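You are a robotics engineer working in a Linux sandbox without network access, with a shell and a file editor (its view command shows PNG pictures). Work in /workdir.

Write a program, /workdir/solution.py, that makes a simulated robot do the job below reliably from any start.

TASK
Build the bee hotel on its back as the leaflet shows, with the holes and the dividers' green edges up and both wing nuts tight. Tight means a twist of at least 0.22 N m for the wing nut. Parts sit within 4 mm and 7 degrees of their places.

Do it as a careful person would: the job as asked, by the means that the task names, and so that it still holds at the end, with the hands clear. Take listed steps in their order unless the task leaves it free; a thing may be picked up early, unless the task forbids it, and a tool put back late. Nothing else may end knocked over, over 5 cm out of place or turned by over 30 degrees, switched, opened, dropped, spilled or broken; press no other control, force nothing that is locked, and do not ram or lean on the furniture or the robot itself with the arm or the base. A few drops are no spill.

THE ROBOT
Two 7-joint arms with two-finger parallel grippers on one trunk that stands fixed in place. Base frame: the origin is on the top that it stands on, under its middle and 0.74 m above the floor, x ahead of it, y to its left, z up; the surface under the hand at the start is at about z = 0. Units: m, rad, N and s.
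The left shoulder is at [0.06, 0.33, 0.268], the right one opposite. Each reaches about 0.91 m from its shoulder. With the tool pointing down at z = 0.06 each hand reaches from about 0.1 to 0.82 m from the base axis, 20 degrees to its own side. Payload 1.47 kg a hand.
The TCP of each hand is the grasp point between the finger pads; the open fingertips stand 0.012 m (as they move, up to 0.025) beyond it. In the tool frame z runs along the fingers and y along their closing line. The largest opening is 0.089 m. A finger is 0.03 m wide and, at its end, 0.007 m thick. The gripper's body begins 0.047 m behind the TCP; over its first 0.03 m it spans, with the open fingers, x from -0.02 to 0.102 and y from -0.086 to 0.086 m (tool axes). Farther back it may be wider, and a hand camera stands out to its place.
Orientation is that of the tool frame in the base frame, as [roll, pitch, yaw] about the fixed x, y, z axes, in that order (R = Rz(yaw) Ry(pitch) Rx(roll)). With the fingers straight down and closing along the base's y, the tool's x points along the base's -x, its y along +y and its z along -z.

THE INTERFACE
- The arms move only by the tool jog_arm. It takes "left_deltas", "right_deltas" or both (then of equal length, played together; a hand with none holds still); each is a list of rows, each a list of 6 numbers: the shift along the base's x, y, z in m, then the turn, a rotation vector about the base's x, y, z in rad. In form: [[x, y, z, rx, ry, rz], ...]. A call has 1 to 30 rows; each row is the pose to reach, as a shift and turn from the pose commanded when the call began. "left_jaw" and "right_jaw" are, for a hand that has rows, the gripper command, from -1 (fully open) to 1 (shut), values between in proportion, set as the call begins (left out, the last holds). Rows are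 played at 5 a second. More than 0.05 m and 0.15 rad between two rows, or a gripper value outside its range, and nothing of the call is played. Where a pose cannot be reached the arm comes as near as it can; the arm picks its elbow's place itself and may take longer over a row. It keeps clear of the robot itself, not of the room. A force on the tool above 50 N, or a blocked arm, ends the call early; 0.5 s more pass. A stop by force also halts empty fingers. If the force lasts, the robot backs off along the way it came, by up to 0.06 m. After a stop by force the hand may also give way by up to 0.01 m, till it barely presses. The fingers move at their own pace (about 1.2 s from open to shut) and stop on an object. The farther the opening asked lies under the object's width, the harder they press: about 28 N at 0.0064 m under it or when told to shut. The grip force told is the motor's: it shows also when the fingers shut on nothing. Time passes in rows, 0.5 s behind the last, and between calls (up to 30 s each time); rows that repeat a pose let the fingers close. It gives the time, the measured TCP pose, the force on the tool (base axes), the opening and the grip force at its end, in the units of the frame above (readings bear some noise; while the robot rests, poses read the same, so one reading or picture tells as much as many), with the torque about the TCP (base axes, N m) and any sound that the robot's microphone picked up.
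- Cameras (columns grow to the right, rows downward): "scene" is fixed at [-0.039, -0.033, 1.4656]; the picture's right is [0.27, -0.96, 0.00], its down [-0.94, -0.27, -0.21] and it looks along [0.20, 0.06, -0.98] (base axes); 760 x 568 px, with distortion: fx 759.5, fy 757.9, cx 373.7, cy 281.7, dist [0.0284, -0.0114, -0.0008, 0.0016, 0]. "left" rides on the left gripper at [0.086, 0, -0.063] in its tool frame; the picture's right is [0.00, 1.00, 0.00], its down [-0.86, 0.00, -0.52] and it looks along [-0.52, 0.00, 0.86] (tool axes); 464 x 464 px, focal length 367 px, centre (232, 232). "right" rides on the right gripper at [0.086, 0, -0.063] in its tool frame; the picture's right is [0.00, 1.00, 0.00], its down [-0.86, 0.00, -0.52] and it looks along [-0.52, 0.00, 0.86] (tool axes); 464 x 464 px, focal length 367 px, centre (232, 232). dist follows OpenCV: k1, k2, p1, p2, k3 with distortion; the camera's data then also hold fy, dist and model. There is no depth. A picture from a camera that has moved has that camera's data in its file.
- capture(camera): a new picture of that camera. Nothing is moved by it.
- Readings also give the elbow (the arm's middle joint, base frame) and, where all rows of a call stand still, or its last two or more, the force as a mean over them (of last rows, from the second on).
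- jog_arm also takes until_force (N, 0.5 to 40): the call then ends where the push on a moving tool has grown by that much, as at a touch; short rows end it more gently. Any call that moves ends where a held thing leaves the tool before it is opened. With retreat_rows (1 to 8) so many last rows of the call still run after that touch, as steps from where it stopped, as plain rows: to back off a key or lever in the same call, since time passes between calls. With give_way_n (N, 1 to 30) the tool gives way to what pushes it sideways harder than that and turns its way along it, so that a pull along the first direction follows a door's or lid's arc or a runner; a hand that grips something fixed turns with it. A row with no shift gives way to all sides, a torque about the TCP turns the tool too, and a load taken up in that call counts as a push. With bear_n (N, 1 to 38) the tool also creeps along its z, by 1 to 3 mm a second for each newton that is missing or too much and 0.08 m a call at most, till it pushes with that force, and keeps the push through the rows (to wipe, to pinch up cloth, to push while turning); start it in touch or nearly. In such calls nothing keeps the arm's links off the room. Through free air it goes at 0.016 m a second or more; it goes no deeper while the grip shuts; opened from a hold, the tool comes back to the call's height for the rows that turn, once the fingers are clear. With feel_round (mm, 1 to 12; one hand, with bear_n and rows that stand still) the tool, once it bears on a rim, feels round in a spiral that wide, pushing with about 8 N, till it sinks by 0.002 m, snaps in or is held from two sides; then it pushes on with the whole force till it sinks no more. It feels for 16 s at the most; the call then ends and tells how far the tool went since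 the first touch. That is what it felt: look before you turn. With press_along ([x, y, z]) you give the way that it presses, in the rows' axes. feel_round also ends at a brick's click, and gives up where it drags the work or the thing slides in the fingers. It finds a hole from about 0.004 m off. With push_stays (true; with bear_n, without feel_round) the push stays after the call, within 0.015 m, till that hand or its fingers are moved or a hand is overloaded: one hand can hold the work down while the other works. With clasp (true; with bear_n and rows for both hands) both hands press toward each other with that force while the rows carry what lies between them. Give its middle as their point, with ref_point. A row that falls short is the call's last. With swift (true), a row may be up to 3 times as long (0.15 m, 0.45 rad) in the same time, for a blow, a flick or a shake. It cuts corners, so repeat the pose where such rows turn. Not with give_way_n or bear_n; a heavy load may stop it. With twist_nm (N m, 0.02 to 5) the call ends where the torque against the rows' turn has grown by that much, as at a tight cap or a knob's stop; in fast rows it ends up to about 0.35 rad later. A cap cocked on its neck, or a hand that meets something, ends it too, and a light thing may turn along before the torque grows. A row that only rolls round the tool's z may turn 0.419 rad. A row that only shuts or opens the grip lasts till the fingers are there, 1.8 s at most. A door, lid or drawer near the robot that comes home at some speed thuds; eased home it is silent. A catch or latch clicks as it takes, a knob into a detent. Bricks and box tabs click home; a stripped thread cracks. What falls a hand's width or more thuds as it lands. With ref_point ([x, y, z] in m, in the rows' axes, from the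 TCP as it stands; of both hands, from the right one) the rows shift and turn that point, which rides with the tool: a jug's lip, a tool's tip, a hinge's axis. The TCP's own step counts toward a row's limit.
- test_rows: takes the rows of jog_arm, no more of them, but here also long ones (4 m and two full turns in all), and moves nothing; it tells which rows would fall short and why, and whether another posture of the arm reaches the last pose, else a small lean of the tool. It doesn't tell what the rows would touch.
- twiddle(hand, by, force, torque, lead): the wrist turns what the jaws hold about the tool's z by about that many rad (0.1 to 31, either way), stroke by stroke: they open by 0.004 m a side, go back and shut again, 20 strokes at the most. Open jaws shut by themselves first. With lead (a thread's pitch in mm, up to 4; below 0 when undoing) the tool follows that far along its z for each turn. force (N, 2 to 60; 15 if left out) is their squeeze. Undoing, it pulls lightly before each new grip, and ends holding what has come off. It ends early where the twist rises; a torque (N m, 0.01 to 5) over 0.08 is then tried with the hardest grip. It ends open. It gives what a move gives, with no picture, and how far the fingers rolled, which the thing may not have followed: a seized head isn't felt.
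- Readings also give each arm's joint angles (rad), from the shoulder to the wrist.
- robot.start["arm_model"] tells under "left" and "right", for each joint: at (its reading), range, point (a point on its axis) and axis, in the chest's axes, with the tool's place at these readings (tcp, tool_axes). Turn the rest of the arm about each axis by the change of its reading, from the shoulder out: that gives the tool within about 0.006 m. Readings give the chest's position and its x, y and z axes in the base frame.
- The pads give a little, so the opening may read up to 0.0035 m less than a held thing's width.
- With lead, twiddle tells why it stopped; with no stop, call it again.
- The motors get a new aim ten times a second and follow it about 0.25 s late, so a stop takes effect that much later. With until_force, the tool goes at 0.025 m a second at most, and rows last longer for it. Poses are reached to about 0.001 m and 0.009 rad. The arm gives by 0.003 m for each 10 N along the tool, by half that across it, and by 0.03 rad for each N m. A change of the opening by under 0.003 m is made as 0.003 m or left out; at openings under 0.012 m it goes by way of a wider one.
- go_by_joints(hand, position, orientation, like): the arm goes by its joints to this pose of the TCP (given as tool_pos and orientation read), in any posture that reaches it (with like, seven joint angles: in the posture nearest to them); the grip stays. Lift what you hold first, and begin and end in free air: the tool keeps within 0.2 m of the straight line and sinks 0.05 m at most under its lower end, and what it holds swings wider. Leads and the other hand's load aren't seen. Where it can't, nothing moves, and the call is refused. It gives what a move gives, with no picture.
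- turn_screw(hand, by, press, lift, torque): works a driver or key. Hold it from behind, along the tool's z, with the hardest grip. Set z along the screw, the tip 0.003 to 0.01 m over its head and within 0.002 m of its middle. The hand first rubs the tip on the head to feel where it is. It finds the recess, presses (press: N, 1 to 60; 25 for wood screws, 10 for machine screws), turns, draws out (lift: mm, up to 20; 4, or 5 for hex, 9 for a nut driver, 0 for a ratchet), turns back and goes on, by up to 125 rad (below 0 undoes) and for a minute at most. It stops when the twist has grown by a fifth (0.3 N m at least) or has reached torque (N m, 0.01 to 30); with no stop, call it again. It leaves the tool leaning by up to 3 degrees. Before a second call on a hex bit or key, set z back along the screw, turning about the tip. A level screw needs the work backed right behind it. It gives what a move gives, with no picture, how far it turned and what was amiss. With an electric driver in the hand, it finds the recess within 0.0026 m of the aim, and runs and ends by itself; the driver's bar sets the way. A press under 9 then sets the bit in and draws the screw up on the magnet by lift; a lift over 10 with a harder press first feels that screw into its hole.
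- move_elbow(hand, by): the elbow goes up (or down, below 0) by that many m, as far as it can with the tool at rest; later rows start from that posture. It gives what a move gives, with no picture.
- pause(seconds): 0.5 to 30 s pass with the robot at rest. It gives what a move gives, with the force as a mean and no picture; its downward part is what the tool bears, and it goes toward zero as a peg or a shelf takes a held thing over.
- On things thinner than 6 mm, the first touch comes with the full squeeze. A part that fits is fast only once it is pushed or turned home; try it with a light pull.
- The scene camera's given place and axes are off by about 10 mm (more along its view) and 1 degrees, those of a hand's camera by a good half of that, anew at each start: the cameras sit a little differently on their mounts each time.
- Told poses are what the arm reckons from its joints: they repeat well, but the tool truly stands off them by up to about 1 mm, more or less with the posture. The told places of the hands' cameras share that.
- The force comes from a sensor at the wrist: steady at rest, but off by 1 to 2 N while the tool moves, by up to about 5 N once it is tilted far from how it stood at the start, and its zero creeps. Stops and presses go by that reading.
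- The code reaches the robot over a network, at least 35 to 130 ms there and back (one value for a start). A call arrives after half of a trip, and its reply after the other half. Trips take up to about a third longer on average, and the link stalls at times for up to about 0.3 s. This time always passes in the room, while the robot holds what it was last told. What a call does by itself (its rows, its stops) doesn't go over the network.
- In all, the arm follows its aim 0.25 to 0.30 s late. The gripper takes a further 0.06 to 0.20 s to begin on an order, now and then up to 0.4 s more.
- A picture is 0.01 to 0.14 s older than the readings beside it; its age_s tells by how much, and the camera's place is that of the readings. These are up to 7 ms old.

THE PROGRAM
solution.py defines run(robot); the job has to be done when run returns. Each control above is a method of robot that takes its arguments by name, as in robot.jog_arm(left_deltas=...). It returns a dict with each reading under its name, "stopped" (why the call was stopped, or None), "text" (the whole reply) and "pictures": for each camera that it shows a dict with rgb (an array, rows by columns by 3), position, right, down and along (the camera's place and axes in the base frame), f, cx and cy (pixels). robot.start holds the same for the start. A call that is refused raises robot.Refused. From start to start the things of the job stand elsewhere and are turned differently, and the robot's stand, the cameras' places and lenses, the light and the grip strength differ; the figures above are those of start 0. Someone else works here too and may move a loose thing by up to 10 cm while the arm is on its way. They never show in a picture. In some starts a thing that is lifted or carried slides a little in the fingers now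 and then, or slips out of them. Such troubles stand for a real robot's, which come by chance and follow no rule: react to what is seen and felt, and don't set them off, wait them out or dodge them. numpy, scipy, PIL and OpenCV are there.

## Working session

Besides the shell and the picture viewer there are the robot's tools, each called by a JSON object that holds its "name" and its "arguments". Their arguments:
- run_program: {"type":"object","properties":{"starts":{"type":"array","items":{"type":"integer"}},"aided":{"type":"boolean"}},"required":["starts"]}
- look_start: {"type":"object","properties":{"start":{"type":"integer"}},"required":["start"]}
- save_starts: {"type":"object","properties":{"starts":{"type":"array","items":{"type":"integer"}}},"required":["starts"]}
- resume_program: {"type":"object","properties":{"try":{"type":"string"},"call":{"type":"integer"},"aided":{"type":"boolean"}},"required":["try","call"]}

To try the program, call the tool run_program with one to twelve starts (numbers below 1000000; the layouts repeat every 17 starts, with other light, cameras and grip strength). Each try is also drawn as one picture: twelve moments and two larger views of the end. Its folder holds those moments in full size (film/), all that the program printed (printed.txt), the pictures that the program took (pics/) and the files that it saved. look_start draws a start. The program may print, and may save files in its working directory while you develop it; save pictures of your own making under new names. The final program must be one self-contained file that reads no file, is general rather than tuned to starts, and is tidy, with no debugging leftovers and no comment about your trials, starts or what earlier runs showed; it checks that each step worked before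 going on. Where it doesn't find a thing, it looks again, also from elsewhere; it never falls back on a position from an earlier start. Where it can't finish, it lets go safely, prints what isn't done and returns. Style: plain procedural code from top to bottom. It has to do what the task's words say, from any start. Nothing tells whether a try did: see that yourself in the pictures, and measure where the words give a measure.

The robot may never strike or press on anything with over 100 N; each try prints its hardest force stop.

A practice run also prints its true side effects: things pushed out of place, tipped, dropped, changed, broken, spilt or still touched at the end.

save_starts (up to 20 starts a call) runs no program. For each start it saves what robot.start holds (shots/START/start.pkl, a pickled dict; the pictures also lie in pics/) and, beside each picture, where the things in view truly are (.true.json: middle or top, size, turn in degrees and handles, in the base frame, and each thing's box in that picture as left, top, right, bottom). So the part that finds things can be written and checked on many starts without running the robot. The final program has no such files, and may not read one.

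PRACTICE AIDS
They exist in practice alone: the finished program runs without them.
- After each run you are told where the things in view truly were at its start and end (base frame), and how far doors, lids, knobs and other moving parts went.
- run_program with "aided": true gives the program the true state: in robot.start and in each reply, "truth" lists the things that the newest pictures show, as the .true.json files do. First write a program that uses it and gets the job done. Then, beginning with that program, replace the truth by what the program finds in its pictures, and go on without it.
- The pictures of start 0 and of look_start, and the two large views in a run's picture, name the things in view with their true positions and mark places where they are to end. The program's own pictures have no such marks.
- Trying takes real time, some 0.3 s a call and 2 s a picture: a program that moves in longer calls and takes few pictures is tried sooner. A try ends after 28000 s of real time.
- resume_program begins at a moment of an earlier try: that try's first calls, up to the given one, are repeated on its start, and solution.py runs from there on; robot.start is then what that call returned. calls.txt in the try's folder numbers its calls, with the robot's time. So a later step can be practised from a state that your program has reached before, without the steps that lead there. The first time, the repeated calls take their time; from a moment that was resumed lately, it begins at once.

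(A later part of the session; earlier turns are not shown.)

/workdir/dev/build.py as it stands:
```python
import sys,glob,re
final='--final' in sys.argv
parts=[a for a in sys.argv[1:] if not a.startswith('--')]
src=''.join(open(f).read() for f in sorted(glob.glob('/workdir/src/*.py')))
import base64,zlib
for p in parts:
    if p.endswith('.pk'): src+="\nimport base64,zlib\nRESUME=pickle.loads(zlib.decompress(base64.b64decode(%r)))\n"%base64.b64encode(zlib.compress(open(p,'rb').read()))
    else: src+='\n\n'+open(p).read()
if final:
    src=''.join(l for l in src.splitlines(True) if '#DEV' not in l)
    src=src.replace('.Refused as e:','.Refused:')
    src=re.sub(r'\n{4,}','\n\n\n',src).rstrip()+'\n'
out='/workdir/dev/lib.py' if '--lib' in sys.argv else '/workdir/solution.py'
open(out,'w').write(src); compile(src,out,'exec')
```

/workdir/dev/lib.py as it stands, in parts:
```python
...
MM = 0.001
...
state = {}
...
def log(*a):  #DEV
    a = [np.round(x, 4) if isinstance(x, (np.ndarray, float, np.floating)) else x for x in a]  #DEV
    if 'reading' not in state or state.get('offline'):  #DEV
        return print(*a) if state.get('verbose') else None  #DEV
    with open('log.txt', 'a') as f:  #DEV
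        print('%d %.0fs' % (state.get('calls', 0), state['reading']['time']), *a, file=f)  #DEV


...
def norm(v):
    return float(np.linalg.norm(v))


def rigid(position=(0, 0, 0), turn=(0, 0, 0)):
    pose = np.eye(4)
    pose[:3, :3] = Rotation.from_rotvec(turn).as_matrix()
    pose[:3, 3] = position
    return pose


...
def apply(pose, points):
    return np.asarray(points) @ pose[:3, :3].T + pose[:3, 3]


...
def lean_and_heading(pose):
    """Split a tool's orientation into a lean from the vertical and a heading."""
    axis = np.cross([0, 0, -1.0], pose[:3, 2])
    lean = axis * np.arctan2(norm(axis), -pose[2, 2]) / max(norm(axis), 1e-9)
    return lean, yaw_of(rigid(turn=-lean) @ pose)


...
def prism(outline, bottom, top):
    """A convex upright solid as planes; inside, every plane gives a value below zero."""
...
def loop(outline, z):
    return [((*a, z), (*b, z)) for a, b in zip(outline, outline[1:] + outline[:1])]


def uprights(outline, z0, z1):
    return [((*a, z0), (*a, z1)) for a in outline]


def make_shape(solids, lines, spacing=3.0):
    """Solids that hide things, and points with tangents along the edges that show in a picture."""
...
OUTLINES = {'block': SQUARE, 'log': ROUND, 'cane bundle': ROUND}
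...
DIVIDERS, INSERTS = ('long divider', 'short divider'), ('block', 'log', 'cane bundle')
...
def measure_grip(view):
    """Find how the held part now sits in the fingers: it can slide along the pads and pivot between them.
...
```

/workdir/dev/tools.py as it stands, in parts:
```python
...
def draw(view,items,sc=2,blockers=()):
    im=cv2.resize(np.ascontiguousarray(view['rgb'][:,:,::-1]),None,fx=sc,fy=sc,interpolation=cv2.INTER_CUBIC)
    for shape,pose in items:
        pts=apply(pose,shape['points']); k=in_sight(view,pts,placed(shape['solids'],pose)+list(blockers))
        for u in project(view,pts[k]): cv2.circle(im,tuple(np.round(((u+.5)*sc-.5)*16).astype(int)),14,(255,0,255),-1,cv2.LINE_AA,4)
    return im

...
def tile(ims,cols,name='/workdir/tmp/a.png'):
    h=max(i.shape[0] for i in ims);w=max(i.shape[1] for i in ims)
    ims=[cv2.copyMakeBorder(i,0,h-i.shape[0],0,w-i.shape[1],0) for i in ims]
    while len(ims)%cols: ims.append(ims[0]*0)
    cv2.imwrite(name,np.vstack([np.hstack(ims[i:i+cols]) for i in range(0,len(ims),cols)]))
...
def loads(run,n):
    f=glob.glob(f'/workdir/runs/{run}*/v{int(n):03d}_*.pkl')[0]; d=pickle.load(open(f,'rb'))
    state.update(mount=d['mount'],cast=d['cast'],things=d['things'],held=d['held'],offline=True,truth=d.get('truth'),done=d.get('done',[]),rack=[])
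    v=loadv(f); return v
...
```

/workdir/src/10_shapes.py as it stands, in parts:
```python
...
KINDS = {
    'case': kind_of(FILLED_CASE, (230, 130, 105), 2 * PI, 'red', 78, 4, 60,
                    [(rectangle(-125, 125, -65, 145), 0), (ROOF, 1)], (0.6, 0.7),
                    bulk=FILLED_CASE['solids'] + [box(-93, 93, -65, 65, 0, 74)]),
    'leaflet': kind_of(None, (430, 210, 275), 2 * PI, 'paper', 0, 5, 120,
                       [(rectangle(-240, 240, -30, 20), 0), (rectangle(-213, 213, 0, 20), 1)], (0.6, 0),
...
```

```bash
cd /workdir/dev; python3 build.py --lib; grep -h "pick block\|pick log" ../runs/033_start{36,41,44,37,43}/log.txt; cat > t1.py <<'E'
from tools import *
ims=[]
for run,n in (('033_start44',160),('033_start44',166),('033_start44',178),('033_start36',164),('033_start41',210),('033_start37',168)):
    v=loads(run,n); items=[(KINDS[t['kind']]['shape'],t['pose']) for t in state['things'] if KINDS[t['kind']]['shape']]
    if state['held']: items.append((KINDS[state['held']['kind']]['shape'],v['tool']@state['held']['grip']))
    im=np.ascontiguousarray(draw(v,items,1.0)[::-1,::-1]); cv2.putText(im,run[-2:]+' '+str(n),(5,20),0,0.6,(0,255,255),2); ims.append(im)
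tile(ims,3)
E
python3 t1.py
```

```text
130 211s pick block right cost 0.0003 at [ 0.3892 -0.5188] lean 0.0
152 244s pick block right cost 1.0006 at [ 0.1401 -0.4275] lean 0.5
208 321s pick block right cost 1.0 at [ 0.18 -0.34] lean 0.5
211 323s pick block right cost 0.7 at [ 0.2027 -0.3419] lean 0.35
233 355s pick log right cost 0.0016 at [ 0.1576 -0.0501] lean 0.0
255 384s pick log right cost 0.0019 at [ 0.4087 -0.37  ] lean 0.0
130 219s pick block right cost 0.0603 at [ 0.322 -0.368] lean 0.0
154 255s pick block right cost 0.1947 at [ 0.4122 -0.2127] lean 0.0
176 291s pick log right cost 0.0011 at [ 0.5863 -0.3107] lean 0.0
198 323s pick log right cost 1.0 at [ 0.1699 -0.2701] lean 0.5
256 404s pick log right cost 0.7022 at [ 0.18 -0.22] lean 0.35
262 411s pick log right cost 0.4027 at [ 0.2108 -0.2228] lean 0.2
132 217s pick block right cost 0.0002 at [ 0.6134 -0.2587] lean 0.0
154 250s pick block right cost 1.0409 at [ 0.2126 -0.3403] lean 0.5
156 265s pick block right cost 0.0007 at [0.2367 0.2035] lean 0.0
206 331s pick block right cost 0.8318 at [ 0.1349 -0.1974] lean 0.35
264 414s pick block right cost 0.0591 at [ 0.18 -0.1 ] lean 0.0
273 427s pick block right cost 0.0634 at [ 0.1802 -0.0988] lean 0.0
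280 434s pick block right cost 0.0734 at [ 0.223  -0.0656] lean 0.0
322 513s pick block left cost 0.0029 at [0.3  0.46] lean 0.0
356 560s pick log left cost 0.0755 at [0.2382 0.0174] lean 0.0
381 601s pick log right cost 0.4 at [ 0.4769 -0.1857] lean 0.0
132 213s pick block right cost 0.0119 at [0.2224 0.0837] lean 0.0
178 265s pick block right cost 0.049 at [ 0.3191 -0.2672] lean 0.0
200 296s pick log right cost 0.375 at [ 0.2748 -0.3777] lean 0.0
226 337s pick log left cost 0.4374 at [ 0.0974 -0.0521] lean 0.0
```

View /workdir/tmp/a.png

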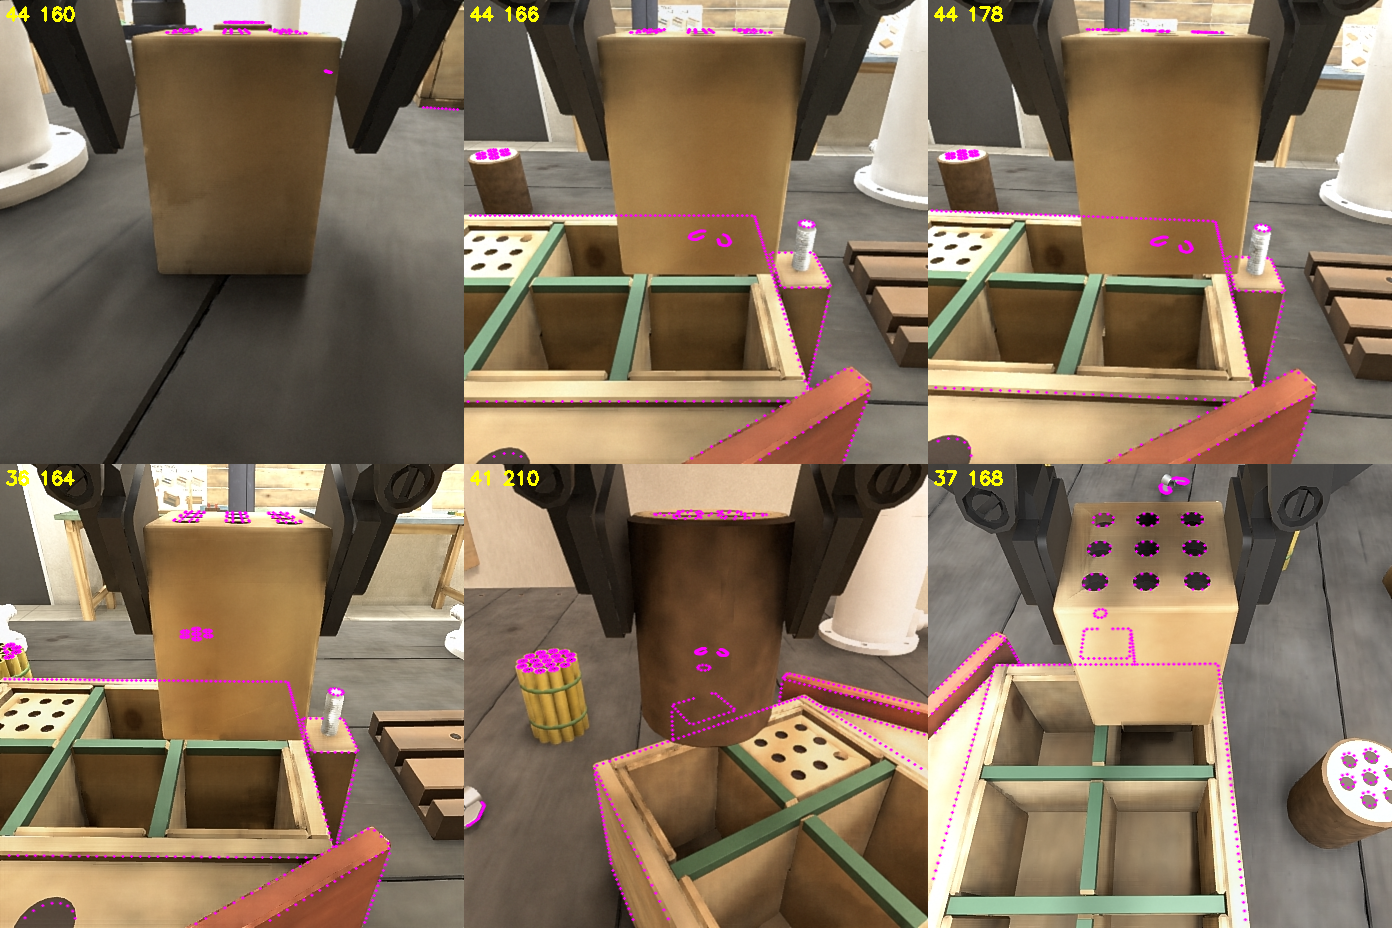

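```bash
cd /workdir/dev; cat > ins.py <<'E'
import sys,re,glob,collections
import numpy as np
for pre in sys.argv[1:]:
  tab=collections.defaultdict(lambda:[0,0])
  for r in sorted(glob.glob(f'/workdir/runs/{pre}*')):
    first=False
    for l in open(r+'/log.txt'):
        m=re.search(r'pick (.*?) (left|right) cost.*lean (\S+)',l)
        if m: name,lean=m[1],round(float(m[3]),2); first=True
        m=re.search(r'short by (\S+)',l)
        if m and first:
            first=False; tab[(name,lean)][0]+=1; tab[(name,lean)][1]+=float(m[1])>3.5
  print(pre,{k:v for k,v in sorted(tab.items())})
E
python3 ins.py 028 031 033; awk '$1>=156 && $1<=200' ../runs/033_start37/log.txt | grep -v " seen \|pull\|stop" | cut -c1-150;  awk '$1>=132 && $1<=176' ../runs/033_start43/log.txt | grep -v " seen \|pull\|stop" | cut -c1-150
```

```text
028 {('block', 0.0): [18, 0], ('block', 0.2): [1, 0], ('block', 0.35): [2, 0], ('block', 0.5): [1, 0], ('cane bundle', 0.0): [19, 0], ('cane bundle', 0.2): [2, 0], ('guard', 0.0): [10, 0], ('log', 0.0): [17, 0], ('log', 0.2): [2, 0], ('log', 0.35): [2, 0], ('log', 0.5): [1, 0], ('long divider', 0.55): [14, 2], ('lying nut', 0.3): [1, 0], ('short divider', 0.55): [29, 8], ('standing nut', 0.0): [6, 0]}
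031 {('block', 0.0): [21, 0], ('block', 0.2): [1, 0], ('block', 0.35): [1, 0], ('block', 0.5): [1, 0], ('cane bundle', 0.0): [20, 0], ('cane bundle', 0.2): [4, 0], ('guard', 0.0): [12, 1], ('log', 0.0): [17, 0], ('log', 0.2): [4, 0], ('log', 0.35): [2, 0], ('log', 0.5): [1, 0], ('long divider', 0.55): [12, 1], ('lying nut', 0.3): [1, 0], ('lying nut', 0.5): [1, 0], ('short divider', 0.55): [25, 1], ('standing nut', 0.0): [8, 0]}
033 {('block', 0.0): [21, 3], ('block', 0.2): [1, 0], ('block', 0.35): [2, 1], ('block', 0.5): [2, 2], ('cane bundle', 0.0): [18, 0], ('cane bundle', 0.2): [4, 0], ('guard', 0.0): [11, 0], ('log', 0.0): [20, 0], ('log', 0.2): [1, 0], ('log', 0.5): [2, 1], ('long divider', 0.55): [12, 1], ('short divider', 0.55): [23, 1], ('short divider', 0.7): [1, 0], ('standing nut', 0.0): [7, 0]}
156 265s pick block right cost 0.0007 at [0.2367 0.2035] lean 0.0
160 268s    near 0.032 0.9722 [-0.1125  0.0237] 0.0003 TRUE [-0.2  0.7  0.5] yaw 0.2 tilt 0
162 272s    near 0 0.8056 [0.071  0.0457] 0.0013 TRUE [-0.1  0.6  0.5] yaw 0.2 tilt 0
164 275s    width 0.0473 force [ 0.2 -0.5  0.6]
167 279s put block cost 0.074 [ 0.056 -0.028] 0 0
168 279s    in hand 0.9384 [ 1.  -0.  -0.8] [ 0.   0.  -0.1] width 0.0473 TRUE [-0.5 -0.7 -1.4] yaw -0.2 tilt 0
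168 279s    case 0.7748 [ 1.7256 -1.2419] 0.5802 TRUE [0.3 1.5 0.5] yaw -0.9 tilt 0
170 281s    in hand 0.9378 [-0.  0.  0.] [ 0. -0. -0.] width 0.0473 TRUE [-0.2 -1.1 -0.9] yaw -0.2 tilt 0
170 281s    case 0.7084 [-0.2411 -0.2559] 0.1805 TRUE [0.6 1.2 0.5] yaw -1.1 tilt 0
172 284s    down: short by 37.923 force [0.1 0.6 0. ]
179 293s put block cost 0.0766 [ 0.056 -0.028] 0 0
180 293s    in hand 0.9359 [ 0. -0. -0.] [0. 0. 0.] width 0.0473 TRUE [-0.4 -1.4 -1.2] yaw 0.3 tilt 0
180 293s    case 0.8151 [0.0701 0.2695] -0.1275 TRUE [0.4 1.3 0.5] yaw -0.9 tilt 0
182 294s    in hand 0.9362 [-0.  0.  0.] [ 0. -0. -0.] width 0.0473 TRUE [ 0.  -1.4 -1.4] yaw -0.2 tilt 0
182 294s    case 0.7811 [ 0.5326 -0.0813] 0.2149 TRUE [0.4 1.8 0.5] yaw -1.1 tilt 0
184 298s    down: short by 37.1176 force [ 0.1 -0.1 -0.8]
191 306s put block cost 0.0772 [ 0.056 -0.028] 1.3 0
192 306s    in hand 0.9384 [-0. -0.  0.] [0. 0. 0.] width 0.0473 TRUE [-0.8 -1.  -1.2] yaw -0.2 tilt 0
192 306s    case 0.7903 [0.1596 0.1396] 0.0005 TRUE [0.2 0.9 0.5] yaw -0.1 tilt 0
194 308s    in hand 0.9367 [-0.  0.  0.] [ 0.  0. -0.] width 0.0473 TRUE [-0.4 -1.3 -0.2] yaw -0.2 tilt 0
194 308s    case 0.8129 [-0.584  -0.0685] -0.0354 TRUE [0.4 0.4 0.5] yaw -0.1 tilt 0
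196 314s    down: short by 1.1388 force [0.6 0.1 1.5]
200 318s    case 0.7848 [-0.2646  0.2997] -0.4995 TRUE [0.1 0.3 0.5] yaw 0.4 tilt 0
200 318s    sits block 0.9861 [-0.682  -0.7251] -0.2063 TRUE [-0.2 -0.1  0.5] yaw -0.4 tilt 0
200 318s checkpoint 4
132 213s pick block right cost 0.0119 at [0.2224 0.0837] lean 0.0
136 216s    near 0.032 1.0 [-0.1001 -0.3901] 0.0002 TRUE [-0.9  1.   0.5] yaw 0.2 tilt 0
138 219s    near 0 0.9444 [0.0509 0.0536] -0.001 TRUE [-0.9  0.9  0.5] yaw 0.3 tilt 0
140 221s    width 0.0473 force [-0.2  0.   0.4]
143 226s put block cost 0.0547 [ 0.056 -0.028] 0 0
144 226s    in hand 0.8915 [ 1.1 -0.1 -0.5] [ 0.   0.  -0.1] width 0.0473 TRUE [-0.7 -0.2 -1.1] yaw 0.3 tilt 0
144 226s    case 0.8229 [ 1.4958 -1.0088] 0.7192 TRUE [0.5 1.6 0.5] yaw -0.3 tilt 0
146 228s    in hand 0.905 [ 0.  0. -0.] [-0.  0.  0.] width 0.0473 TRUE [-0.5 -0.4 -0.5] yaw -0.1 tilt 0
146 228s    case 0.7764 [0.6517 0.0659] 0.2129 TRUE [0.4 2.1 0.5] yaw -0.5 tilt 0
148 231s    down: short by 38.1474 force [ 0.1  0.5 -0.8]
155 238s put block cost 0.0579 [ 0.056 -0.028] 0 0
156 238s    in hand 0.898 [-0. -0.  0.] [0. 0. 0.] width 0.0473 TRUE [-1.  -0.3 -1. ] yaw 0.4 tilt 0
156 238s    case 0.7595 [0.1069 0.1602] 0.0737 TRUE [-0.7  1.2  0.5] yaw -0.6 tilt 0
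158 240s    in hand 0.9129 [ 0.  0. -0.] [0. 0. 0.] width 0.0473 TRUE [-1.1 -0.1 -1. ] yaw 0.4 tilt 0
158 240s    case 0.7827 [ 0.5533 -0.0675] 0.1653 TRUE [-0.7  1.6  0.5] yaw -0.8 tilt 0
160 243s    down: short by 38.245 force [-0.1  0.8  0. ]
167 251s put block cost 0.0588 [ 0.056 -0.028] 1.3 0
168 251s    in hand 0.897 [ 0. -0. -0.] [-0.  0. -0.] width 0.0473 TRUE [-0.5 -0.2 -0.8] yaw 0.0 tilt 0
168 251s    case 0.7856 [-0.416  -0.1611] -0.1894 TRUE [-0.5  1.3  0.5] yaw -0.6 tilt 0
170 252s    in hand 0.9099 [ 0.  0. -0.] [-0. -0.  0.] width 0.0473 TRUE [-1.1 -0.4 -1.2] yaw -0.0 tilt 0
170 252s    case 0.8144 [0.0659 0.2212] 0.1271 TRUE [-0.7  1.3  0.5] yaw -0.7 tilt 0
172 258s    down: short by 1.0719 force [-0.1  0.1  1.3]
176 262s    case 0.7704 [-0.9449  0.6066] -0.738 TRUE [-1.4  0.8  0.5] yaw 0.0 tilt 0
176 262s    sits block 1.0 [ 0.1263 -0.4106] 0.1216 TRUE [-0.   0.7  0.5] yaw -0.1 tilt 0
176 262s checkpoint 4
```

```bash
cd /workdir/dev; cat > t2.py <<'E'
from tools import *
import lib,re,sys,collections
from multiprocessing import Pool
def jobs(pres):
    out=[]
    for pre in pres:
      for r in sorted(glob.glob(f'/workdir/runs/{pre}*')):
        first=False
        for l in open(r+'/log.txt'):
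            m=re.search(r'pick (.*?) (left|right) cost.*lean (\S+)',l)
            if m: name,lean=m[1],round(float(m[3]),2); first=None
            m=re.search(r'put .* cost \S+ \[(.*?)\]',l)
            if m: place=np.array(m[1].split(),float)
            if ' in hand ' in l and name in INSERTS:
                n=int(l.split()[0]); first=first or n
                out.append((r.split('/')[-1],n,first,name,lean,place))
    return out
def joined(*shapes):
    return {'solids':sum([s['solids'] for s in shapes],[]),'points':np.vstack([s['points'] for s in shapes]),'tangents':np.vstack([s['tangents'] for s in shapes])}
BASE={n:KINDS[n]['shape'] for n in INSERTS}
def outl(name,r,sp,top):
    o=[tuple(np.multiply(p,r/23.5)) for p in OUTLINES[name]]
    lines=loop(o,0.4)+(loop(o,64.6) if top else [])+(uprights(o,2,63) if len(o)==4 else [])
    return make_shape([prism(np.multiply(o,0.97),0,64)],lines,sp)
VAR={'holes':BASE,'bottom':{n:joined(BASE[n],outl(n,23.2,2,False)) for n in INSERTS},'both':{n:joined(BASE[n],outl(n,23.2,2,True)) for n in INSERTS}}
def one(j):
    run,n,first,name,lean,place=j
    loads(run,first); g=state['held']['grip']
    v=loads(run,n); res={}
    ts=[t for t in v['truth'] if name in t['name']]
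    for k,sh in VAR.items():
        KINDS[name]['shape']=sh[name]; state['held']['grip']=g
        shares=[]; lib.log=lambda *a: shares.append(a[1])
        try: p=measure_grip(v)
        except Trouble: res[k]=np.r_[np.full(3,np.nan),shares[0]]; continue
        mid=apply(p,(0,0,0.0325))
        if not ts: return None
        t=min(ts,key=lambda t:norm(t['centre']-mid))
        h=rigid(turn=(0,0,-lean_and_heading(v['tool'])[1]))[:3,:3]
        res[k]=np.r_[h@(t['centre']-mid)/MM,shares[0]]
    return j,res
if __name__=='__main__':
    R=[r for r in Pool(8).map(one,jobs(['031','033'])) if r]
    np.set_printoptions(precision=2,suppress=True)
    for key in sorted({(j[3],j[4]) for j,_ in R}):
        for k in VAR:
            a=np.array([r[k] for j,r in R if (j[3],j[4])==key])
            print(key,k,len(a),'mean',np.nanmean(a,0),'sd',np.nanstd(a,0),'max',np.nanmax(abs(a[:,:3]),0),'minshare',a[:,3].min().round(2))
E
nproc; OMP_NUM_THREADS=1 python3 t2.py
```

```text
2
('block', 0.0) holes 94 mean [-0.61  0.09 -0.07  0.95] sd [0.56 0.51 0.59 0.03] max [1.95 1.48 1.36] minshare 0.85
('block', 0.0) bottom 94 mean [-0.24  0.08  0.18  0.91] sd [0.45 0.51 0.53 0.04] max [1.28 1.49 1.35] minshare 0.79
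('block', 0.0) both 94 mean [-0.23  0.07  0.21  0.83] sd [0.46 0.51 0.53 0.03] max [1.32 1.48 1.36] minshare 0.76
('block', 0.2) holes 4 mean [-0.73 -0.13  0.21  0.98] sd [0.24 0.24 0.45 0.02] max [1.12 0.47 0.57] minshare 0.96
('block', 0.2) bottom 4 mean [-0.12 -0.16  0.42  0.92] sd [0.39 0.24 0.46 0.03] max [0.77 0.49 0.78] minshare 0.87
('block', 0.2) both 4 mean [-0.11 -0.16  0.4   0.82] sd [0.39 0.24 0.47 0.02] max [0.76 0.5  0.78] minshare 0.8
('block', 0.35) holes 10 mean [ 0.23 -0.25 -0.05  0.98] sd [0.53 0.49 0.62 0.01] max [1.05 1.35 1.07] minshare 0.97
('block', 0.35) bottom 10 mean [ 0.22 -0.26 -0.07  0.94] sd [0.4  0.49 0.64 0.02] max [0.85 1.37 1.1 ] minshare 0.9
('block', 0.35) both 10 mean [ 0.23 -0.25 -0.08  0.84] sd [0.38 0.48 0.64 0.02] max [0.85 1.33 1.1 ] minshare 0.8
('block', 0.5) holes 12 mean [-0.91 -0.02  0.98  0.9 ] sd [6.82 0.75 0.58 0.06] max [13.87  2.17  1.75] minshare 0.74
('block', 0.5) bottom 12 mean [-0.1  -0.01  0.65  0.85] sd [0.44 0.25 0.51 0.06] max [0.81 0.47 1.29] minshare 0.77
('block', 0.5) both 12 mean [-0.2  -0.04  0.39  0.8 ] sd [0.26 0.28 0.41 0.03] max [0.57 0.49 0.96] minshare 0.75
('cane bundle', 0.0) holes 76 mean [-0.66 -0.12 -0.09  0.97] sd [0.52 0.56 0.56 0.03] max [1.76 1.44 1.69] minshare 0.86
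('cane bundle', 0.0) bottom 76 mean [-0.54 -0.12 -0.02  0.89] sd [0.46 0.56 0.53 0.02] max [1.61 1.45 1.48] minshare 0.84
('cane bundle', 0.0) both 76 mean [-0.46 -0.13  0.03  0.75] sd [0.46 0.55 0.54 0.02] max [1.58 1.46 1.39] minshare 0.68
('cane bundle', 0.2) holes 16 mean [-0.6  -0.14  0.09  1.  ] sd [0.45 0.44 0.32 0.01] max [1.58 1.05 0.57] minshare 0.97
('cane bundle', 0.2) bottom 16 mean [-0.41 -0.15  0.17  0.91] sd [0.38 0.43 0.31 0.02] max [1.23 1.05 0.74] minshare 0.87
('cane bundle', 0.2) both 16 mean [-0.17 -0.14  0.27  0.76] sd [0.39 0.43 0.3  0.01] max [1.05 1.06 0.89] minshare 0.74
('log', 0.0) holes 74 mean [-0.49 -0.16 -0.11  1.  ] sd [0.44 0.47 0.47 0.  ] max [1.36 1.6  1.58] minshare 0.98
('log', 0.0) bottom 74 mean [-0.07 -0.16  0.17  0.88] sd [0.4  0.47 0.46 0.04] max [0.95 1.59 1.34] minshare 0.74
('log', 0.0) both 74 mean [ 0.22 -0.17  0.47  0.59] sd [1.17 0.47 0.95 0.03] max [6.97 1.55 5.67] minshare 0.49
('log', 0.2) holes 10 mean [-0.51 -0.04 -0.17  0.99] sd [0.46 0.25 0.3  0.01] max [1.18 0.48 0.65] minshare 0.96
('log', 0.2) bottom 10 mean [ 0.22 -0.07  0.14  0.83] sd [0.42 0.21 0.35 0.08] max [0.78 0.45 0.88] minshare 0.68
('log', 0.2) both 10 mean [ 1.19 -0.11  0.58  0.61] sd [2.16 0.2  0.9  0.06] max [7.58 0.45 3.07] minshare 0.51
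('log', 0.35) holes 4 mean [-0.54 -0.15  0.29  1.  ] sd [0.15 0.1  0.41 0.  ] max [0.77 0.26 0.85] minshare 1.0
('log', 0.35) bottom 4 mean [ 0.71 -0.17  0.6   0.87] sd [0.15 0.06 0.42 0.03] max [0.9  0.23 1.18] minshare 0.83
('log', 0.35) both 4 mean [ 0.78 -0.17  0.63  0.66] sd [0.16 0.05 0.43 0.02] max [1.   0.23 1.24] minshare 0.64
('log', 0.5) holes 11 mean [ 8.42 -0.31  1.11  0.97] sd [6.86 0.56 0.6  0.03] max [15.18  1.47  2.03] minshare 0.91
('log', 0.5) bottom 11 mean [2.05 0.18 0.45 0.8 ] sd [1.13 0.43 0.96 0.04] max [3.64 1.18 2.03] minshare 0.74
('log', 0.5) both 11 mean [ 0.97  0.06 -0.24  0.71] sd [0.76 0.54 0.83 0.06] max [2.5  1.09 1.3 ] minshare 0.62
```

```bash
cd /workdir && wc -l src/*.py && cat src/00_head.py src/10_shapes.py
```

```text
  107 src/00_head.py
  237 src/10_shapes.py
  192 src/20_vision.py
  190 src/25_find.py
  155 src/30_motion.py
  257 src/40_plan.py
  208 src/50_parts.py
  121 src/52_table.py
  163 src/55_case.py
  156 src/60_nuts.py
   67 src/90_run.py
 1853 total
"""Build the bee hotel: dividers, blocks, logs, cane bundles, mesh guard and two wing nuts.

Lengths are in metres and angles in radians. A pose is a 4 x 4 matrix in the base frame.
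"""
import cv2
import numpy as np
from scipy.optimize import least_squares
from scipy.spatial.transform import Rotation
import pickle, time, traceback  #DEV

PI = np.pi
MM = 0.001
HANDS = ('left', 'right')
SHOULDER = {'left': np.array([0.06, 0.33, 0.268]), 'right': np.array([0.06, -0.33, 0.268])}
SIDE = {'left': 1, 'right': -1}
OTHER = {'left': 'right', 'right': 'left'}
FULL_OPENING = 0.0888
CAMERA = np.array([[0, -0.855931, -0.51709, 0.0862], [1, 0, 0, 0], [0, -0.51709, 0.855931, -0.0625], [0, 0, 0, 1]])

state = {}


class Trouble(Exception):
    """A step didn't work out."""


class Refusal(Trouble):
    """The robot didn't take a call."""


class Lost(Trouble):
    """There is no use in trying again."""


def log(*a):  #DEV
    a = [np.round(x, 4) if isinstance(x, (np.ndarray, float, np.floating)) else x for x in a]  #DEV
    if 'reading' not in state or state.get('offline'):  #DEV
        return print(*a) if state.get('verbose') else None  #DEV
    with open('log.txt', 'a') as f:  #DEV
        print('%d %.0fs' % (state.get('calls', 0), state['reading']['time']), *a, file=f)  #DEV


# ---------------------------------------------------------------- poses

def wrap(angle, period=2 * PI):
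    return (angle + period / 2) % period - period / 2


def norm(v):
    return float(np.linalg.norm(v))


def rigid(position=(0, 0, 0), turn=(0, 0, 0)):
    pose = np.eye(4)
    pose[:3, :3] = Rotation.from_rotvec(turn).as_matrix()
    pose[:3, 3] = position
    return pose


def flat(x, y, yaw, z=0.0):
    return rigid((x, y, z), (0, 0, yaw))


def inverse(pose):
    return np.linalg.inv(pose)


def apply(pose, points):
    return np.asarray(points) @ pose[:3, :3].T + pose[:3, 3]


def yaw_of(pose):
    return float(np.arctan2(pose[1, 0], pose[0, 0]))


def turn_of(pose):
    return Rotation.from_matrix(pose[:3, :3]).as_rotvec()


def shifted(pose, shift):
    return rigid(shift) @ pose


def at_height(pose, z):
    return shifted(pose, (0, 0, z - pose[2, 3]))


def tool_pose(position, heading, tilt=0.0):
    """Fingers down with the camera on the heading's side; a tilt swings the fingers that way."""
    return rigid(position, (0, 0, heading)) @ rigid(turn=(PI, 0, 0)) @ rigid(turn=(0, tilt, 0))


def lean_and_heading(pose):
    """Split a tool's orientation into a lean from the vertical and a heading."""
    axis = np.cross([0, 0, -1.0], pose[:3, 2])
    lean = axis * np.arctan2(norm(axis), -pose[2, 2]) / max(norm(axis), 1e-9)
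    return lean, yaw_of(rigid(turn=-lean) @ pose)


def azimuth(hand, position):
    return float(np.arctan2(position[1] - SHOULDER[hand][1], position[0] - SHOULDER[hand][0]))


def radius(hand, position):
    return norm(np.asarray(position)[:2] - SHOULDER[hand][:2])


# ---------------------------------------------------------------- the parts' shapes (given in mm)

def prism(outline, bottom, top):
    """A convex upright solid as planes; inside, every plane gives a value below zero."""
    outline = np.array(outline, float) * MM
    along = np.roll(outline, -1, 0) - outline
    normals = np.c_[along[:, 1], -along[:, 0]] / np.linalg.norm(along, axis=1)[:, None]
    normals *= np.sign(np.sum(normals * (outline - outline.mean(0)), 1))[:, None]
    sides = np.c_[normals, np.zeros(len(normals)), -np.sum(normals * outline, 1)]
    return np.vstack([sides, [0, 0, 1, -top * MM], [0, 0, -1, bottom * MM]])


def rectangle(x0, x1, y0, y1):
    return [(x0, y0), (x1, y0), (x1, y1), (x0, y1)]


def circle(x, y, r, count=16):
    return [(x + r * np.cos(a), y + r * np.sin(a)) for a in np.arange(count) * 2 * PI / count]


def ring(r, count):
    return circle(0, 0, r, count)


def box(x0, x1, y0, y1, z0, z1):
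    return prism(rectangle(x0, x1, y0, y1), z0, z1)


def loop(outline, z):
    return [((*a, z), (*b, z)) for a, b in zip(outline, outline[1:] + outline[:1])]


def uprights(outline, z0, z1):
    return [((*a, z0), (*a, z1)) for a in outline]


def make_shape(solids, lines, spacing=3.0):
    """Solids that hide things, and points with tangents along the edges that show in a picture."""
    points, tangents = [], []
    for a, b in np.array(lines, float):
        count = max(1, int(norm(b - a) / spacing))
        points.append(a + np.outer((np.arange(count) + 0.5) / count, b - a))
        tangents.append(np.tile((b - a) / norm(b - a), (count, 1)))
    return {'solids': solids, 'points': np.vstack(points) * MM, 'tangents': np.vstack(tangents)}


def placed(solids, pose):
    return [planes @ inverse(pose) for planes in solids]


def fingertip(width):
    """How far the fingers reach beyond the TCP; they swing on links as they shut."""
    return -0.0298 + np.sqrt(0.055 ** 2 - (width / 2 - 0.009) ** 2)


def finger_solids(width):
    half, tip = width / 2 / MM, fingertip(width) / MM
    return [box(-17.5, 17.5, s * (half - 1.0), s * (half + thick), tip - 90, end)
            for s in (1, -1) for thick, end in ((11, tip + 1.5), (34, tip - 22))]


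RIM, FLOOR, STUD_X, STUD_TOP = 74 * MM, 8 * MM, 104 * MM, 105 * MM


def case_shape(inner_edges):
    """The case on its back. Its origin is on the table under the middle of the cells; y points to the roof."""
    rim = rectangle(-92.9, 92.9, -64.7, 64.7)
    solids = [box(-92.9, 92.9, 53, 64.7, 0, 74.4), box(-92.9, 92.9, -64.7, -53, 0, 74.4),
              prism([(-93, 65), (93, 65), (0, 117)], 0, 70.4)]
    lines = loop(rim, 74.4) + loop([(92.9, 57), rim[1], rim[0], (-92.9, 57)], 0)[:3] + uprights(rim[:2], 3, 71)
    lines += loop(circle(0, 87.5, 8.8, 20), 70.4)
    for s in (1, -1):
        post = rectangle(s * 92.9, s * 114.9, -13.9, 13.9)
        roof = [(0, 127.5), (s * 110.2, 65.8), (s * 105.8, 57.8), (0, 117)]
        solids += [box(s * 81, s * 92.9, -64.7, 64.7, 0, 74.4), prism(post, 0, 80.2), prism(roof, 0, 82.1),
                   prism(circle(s * 104, 0, 3.3, 8), 0, 104.4)]
        lines += loop(post, 80.2) + uprights(post[1:3], 3, 77) + loop(circle(s * 104, 0, 3.3, 10), 104.4)
        lines += loop(roof, 82.1)[:3] + loop(roof, 0)[:2] + uprights(roof[1:3], 3, 80)
        lines.append(((s * 5, 114.2, 70.4), (s * 85, 69.4, 70.4)))
        if inner_edges:
            lines += [((a, s * 53, 73.8), (b, s * 53, 73.8)) for a, b in ((-77, -34), (-22, 22), (34, 77))]
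            lines += [((s * 81.1, a, 73.8), (s * 81.1, b, 73.8)) for a, b in ((-49, -6), (6, 49))]
            lines += uprights([(s * 81.1, 4.1), (s * 81.1, -4.1)] + [(x, s * 53) for x in (-32, -23.7, 23.7, 32)], 20, 68)
    return make_shape(solids, lines)


def fingers_shape(width):
    """The lower and the far edge of each finger pad, in the tool's frame."""
    tip = fingertip(width) / MM - 0.9
    return make_shape([], [edge for y in (width / 2 / MM, -width / 2 / MM) for edge in
                           (((-11, y, tip), (11, y, tip)), ((-14.5, y, tip - 3), (-14.5, y, tip - 17)))], 1.0)


def divider_shape(strips):
    """The green strips on top; their short ends count several times."""
    outlines = [loop(rectangle(a, b, -3.05, 3.05), 66) for a, b in strips]
    return make_shape([], [edge for outline in outlines for edge in outline[0::2] + 4 * outline[1::2]], 1.5)


def insert_shape(centres, r):
    """The holes in the top; the outer edges are rounded and show less exactly."""
    return make_shape([], [edge for x, y in centres for edge in loop(circle(x, y, r, 8), 65)])


def plain_shape(outline):
    """An insert by its outer edges; a round one has none along its sides."""
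    lines = loop(outline, 65) + loop(outline, 0) + (uprights(outline, 2, 63) if len(outline) == 4 else [])
    return make_shape([prism(outline, 0, 65)], lines, 2.0)


def lying_shape(outline):
    """An insert on its side, with its holes toward x. From above, a round one is bounded by its flanks."""
    shape = plain_shape(outline)
    if len(outline) > 4:
        flanks = uprights([(0, 23.5), (0, -23.5)], 2, 63)
        shape = make_shape([prism(ring(21, 16), 0, 65)], loop(outline, 65) + loop(outline, 0) + flanks, 2.0)
    return moved_shape(shape, LYING_INSERT)


def guard_shape():
    solids = [box(-115, 115, -10, 10, 5, 17.5)]
    lines = loop(BAR, 19.5) + loop(FRAME, 5.5) + loop(WINDOW, 5.5)
    for s in (1, -1):
        solids += [box(-91, 91, s * 54, s * 65, 0, 5.5), box(s * 81.5, s * 91, -65, 65, 0, 5.5)]
        lines += 2 * loop(circle(s * 104, 0, 4.7, 12), 18)
    return make_shape(solids, lines)


def nut_side_shape():
    """The outline of a wing nut's wings, which lie along x."""
    lines = [((s * a[0], 1, a[1]), (s * b[0], 1, b[1])) for s in (1, -1) for a, b in zip(WING, WING[1:])]
    return make_shape([prism(ring(6.3, 12), 0, 11)], lines, 1.0)


def nut_top_shape():
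    """What shines on a wing nut from above: the top of its hub and the tops of its wings."""
    lines = loop(ring(6.92, 24), 10) + loop(ring(4.21, 16), 10)
    for s in (1, -1):
        lines += [((s * 11, y, 19.8), (s * 16, y, 20.4)) for y in (1.47, -1.47)]
        lines += [((s * 17.9, -1.4, 19), (s * 17.9, 1.4, 19))]
    return make_shape([], lines, 1.0)


def nut_base_shape():
    """What shines on a wing nut that balances on its wings: its base and the roots of the wings."""
    lines = loop(ring(8.3, 24), 21) + loop(ring(3.7, 16), 21)
    for s in (1, -1):
        lines += 2 * [((s * 9, y, 18), (s * 13, y, 16.6)) for y in (1.47, -1.47)]
    return make_shape([prism(ring(7.5, 12), 15, 20.5)], lines, 1.0)


def moved_shape(shape, pose):
    return {'solids': placed(shape['solids'], pose), 'points': apply(pose, shape['points']),
            'tangents': shape['tangents'] @ pose[:3, :3].T}


EMPTY_CASE, FILLED_CASE = case_shape(True), case_shape(False)
BAR, FRAME, WINDOW = rectangle(-115, 115, -10, 10), rectangle(-91, 91, -65, 65), rectangle(-81.4, 81.4, -53.7, 53.7)
LONG_STRIPS, SHORT_STRIPS = [(-84.2, -33.3), (-22.8, 22.8), (33.3, 84.2)], [(-56, 56)]
ROUND, SQUARE = ring(23.5, 16), rectangle(-23.5, 23.5, -23.5, 23.5)
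OUTLINES = {'block': SQUARE, 'log': ROUND, 'cane bundle': ROUND}
LYING_INSERT = rigid((-32.5 * MM, 0, 23.5 * MM), (0, PI / 2, 0))
BLOCK_HOLES = [(x, y) for x in (-13.45, 0, 13.45) for y in (-13.45, 0, 13.45)]
LOG_HOLES = [(0, 0)] + ring(12.17, 6)
CANES = [(0, 0)] + ring(9.37, 6) + ring(18.53, 12)
WING = [(8.6, 3.0), (13.1, 4.4), (18.9, 13.3), (18.3, 19.3), (16, 21.1), (11, 20.4), (7, 12.5)]
LYING_NUTS = {name: rigid((0, 0, height * MM), turn) @ rigid((0, 10.5 * MM, 0), (PI / 2, 0, 0)) for name, height, turn in
              (('lying nut', 8, (0, 0, 0)), ('nut on both wings', 6.5, (0.56, 0, 0)),
               ('nut on its left wing', 8, (0, 0.35, 0)), ('nut on its right wing', 8, (0, -0.35, 0)))}
ROOF = [(0, 128.5), (111, 66), (105, 57), (0, 116), (-105, 57), (-111, 66)]
NUT_OUTLINE = np.array([(s * x, 0, z) for s in (1, -1) for x, z in ([(8, 0)] + WING)[::s]]) * MM


def kind_of(shape, size, period, channel, level, pixel, turns, pattern, least, foot=0, bulk=None):
    """size: length, width and height. period: the turn after which it looks the same. foot: the height it stands at.
    pattern: outlines, seen from above at the given level, with the value that the channel has inside them.
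    least: the match of the pattern and the share of edges from which on it counts as seen."""
    x, y, z = size[0] / 2, size[1] / 2, size[2]
    hull = make_shape([], loop(rectangle(-x, x, -y, y), 0) + loop(rectangle(-x, x, -y, y), z), 10)['points']
    return {'shape': shape, 'hull': hull, 'height': z * MM, 'period': period, 'channel': channel, 'level': level * MM,
            'pixel': pixel, 'turns': turns, 'pattern': pattern, 'least': least, 'foot': foot * MM,
            'bulk': [box(-x, x, -y, y, 0, z)] if bulk is None else bulk}


def holes(centres, r, value=0):
    return [(circle(x, y, r), value) for x, y in centres]


KINDS = {
    'case': kind_of(FILLED_CASE, (230, 130, 105), 2 * PI, 'red', 78, 4, 60,
                    [(rectangle(-125, 125, -65, 145), 0), (ROOF, 1)], (0.6, 0.7),
                    bulk=FILLED_CASE['solids'] + [box(-93, 93, -65, 65, 0, 74)]),
    'leaflet': kind_of(None, (430, 210, 275), 2 * PI, 'paper', 0, 5, 120,
                       [(rectangle(-240, 240, -30, 20), 0), (rectangle(-213, 213, 0, 20), 1)], (0.6, 0),
                       bulk=[np.vstack([box(-215, 215, -5, 210, 0, 275), [0, -0.81, 0.587, -0.008]])]),
    'guard': kind_of(guard_shape(), (230, 130, 20), PI, 'green', 9, 3, 36,
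                     [(rectangle(-125, 125, -78, 78), 0), (FRAME, 1), (WINDOW, 0), (BAR, 1)], (0.65, 0.6),
                     bulk=guard_shape()['solids'] + [prism(BAR, 5, 20)]),
    'long divider': kind_of(divider_shape(LONG_STRIPS), (168, 6, 66), PI, 'green', 66, 2, 72,
                            [(rectangle(-100, 100, -13, 13), 0)] + [(rectangle(*s, -4, 4), 1) for s in LONG_STRIPS],
                            (0.83, 0.6), foot=6),
    'short divider': kind_of(divider_shape(SHORT_STRIPS), (112, 6, 66), PI, 'green', 66, 2, 72,
                             [(rectangle(-84, 84, -13, 13), 0), (rectangle(-56, 56, -4, 4), 1)], (0.86, 0.6), foot=6),
    'block': kind_of(insert_shape(BLOCK_HOLES, 3.47), (47, 47, 65), PI / 2, 'light', 65, 1.25, 12,
                     [(ring(22.8, 24), 1)] + holes(BLOCK_HOLES, 3.5), (0.6, 0.87)),
    'log': kind_of(insert_shape(LOG_HOLES, 3.78), (40, 40, 65), PI / 3, 'light', 65, 1.25, 8,
                   [(ring(24, 24), 0), (ring(21.3, 24), 1)] + holes(LOG_HOLES, 3.8), (0.6, 0.87),
                   bulk=[prism(ROUND, 0, 65)]),
    'cane bundle': kind_of(insert_shape(CANES, 3.09), (40, 40, 65), PI / 3, 'light', 65, 1.25, 12,
                           [(ring(22, 24), 0.5)] + holes(CANES, 4.7, 1) + holes(CANES, 3), (0.45, 0.87),
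                           bulk=[prism(ROUND, 0, 65)]),
    'standing nut': kind_of(nut_top_shape(), (38, 16, 21), PI, 'metal', 10, 1.0, 1,
                            [(ring(11, 24), 0), (ring(6.9, 24), 1), (ring(4.2, 24), 0)], (0.5, 0.75)),
    'upturned nut': kind_of(nut_base_shape(), (38, 16, 21), PI, 'metal', 21, 1.0, 1,
                            [(ring(12, 24), 0), (ring(8.3, 24), 1), (ring(3.7, 24), 0)], (0.6, 0.85)),
    **{name: kind_of(moved_shape(nut_side_shape(), rest), (38, 22, 16), 2 * PI, 'metal', 8, 1.5, 30,
                     [(ring(27, 24), 0), (apply(rest, NUT_OUTLINE)[:, :2] / MM, 1)], (0.6, 0.85))
       for name, rest in LYING_NUTS.items()},
    **{'lying ' + name: kind_of(lying_shape(outline), (65, 47, 47), PI, 'wood', 35, 2.5, 24,
                                [(rectangle(-45, 45, -36, 36), 0), (rectangle(-34, 34, -25, 25), 1)], (0.55, 0.58))
       for name, outline in OUTLINES.items()},
    **{'upturned ' + name: kind_of(plain_shape(outline), (47, 47, 65), PI / 2, 'wood', 55, 2.5, 12 if name == 'block' else 1,
                                   [(np.multiply(outline, 1.55), 0), (np.multiply(outline, 1.06), 1)], (0.55, 0.58),
                                   bulk=[prism(outline, 0, 65)])
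       for name, outline in (('block', SQUARE), ('log', ROUND))},
}
DIVIDERS, INSERTS = ('long divider', 'short divider'), ('block', 'log', 'cane bundle')
LYING_INSERTS, UPTURNED_INSERTS = ('lying block', 'lying log', 'lying cane bundle'), ('upturned block', 'upturned log')
FALLEN_INSERTS = LYING_INSERTS + UPTURNED_INSERTS
NUTS = ('standing nut', 'upturned nut', *LYING_NUTS)
FAMILIES = (NUTS, INSERTS + FALLEN_INSERTS)
RESTS = {**LYING_NUTS, **{name: LYING_INSERT for name in LYING_INSERTS},
         **{name: rigid((0, 0, KINDS[name]['height']), (PI, 0, 0)) for name in KINDS if 'upturned' in name}}
ATTITUDES = {name: tuple(other for other in KINDS if other.endswith(name)) for name in ('guard',) + DIVIDERS + INSERTS}
ATTITUDES['standing nut'] = NUTS
```

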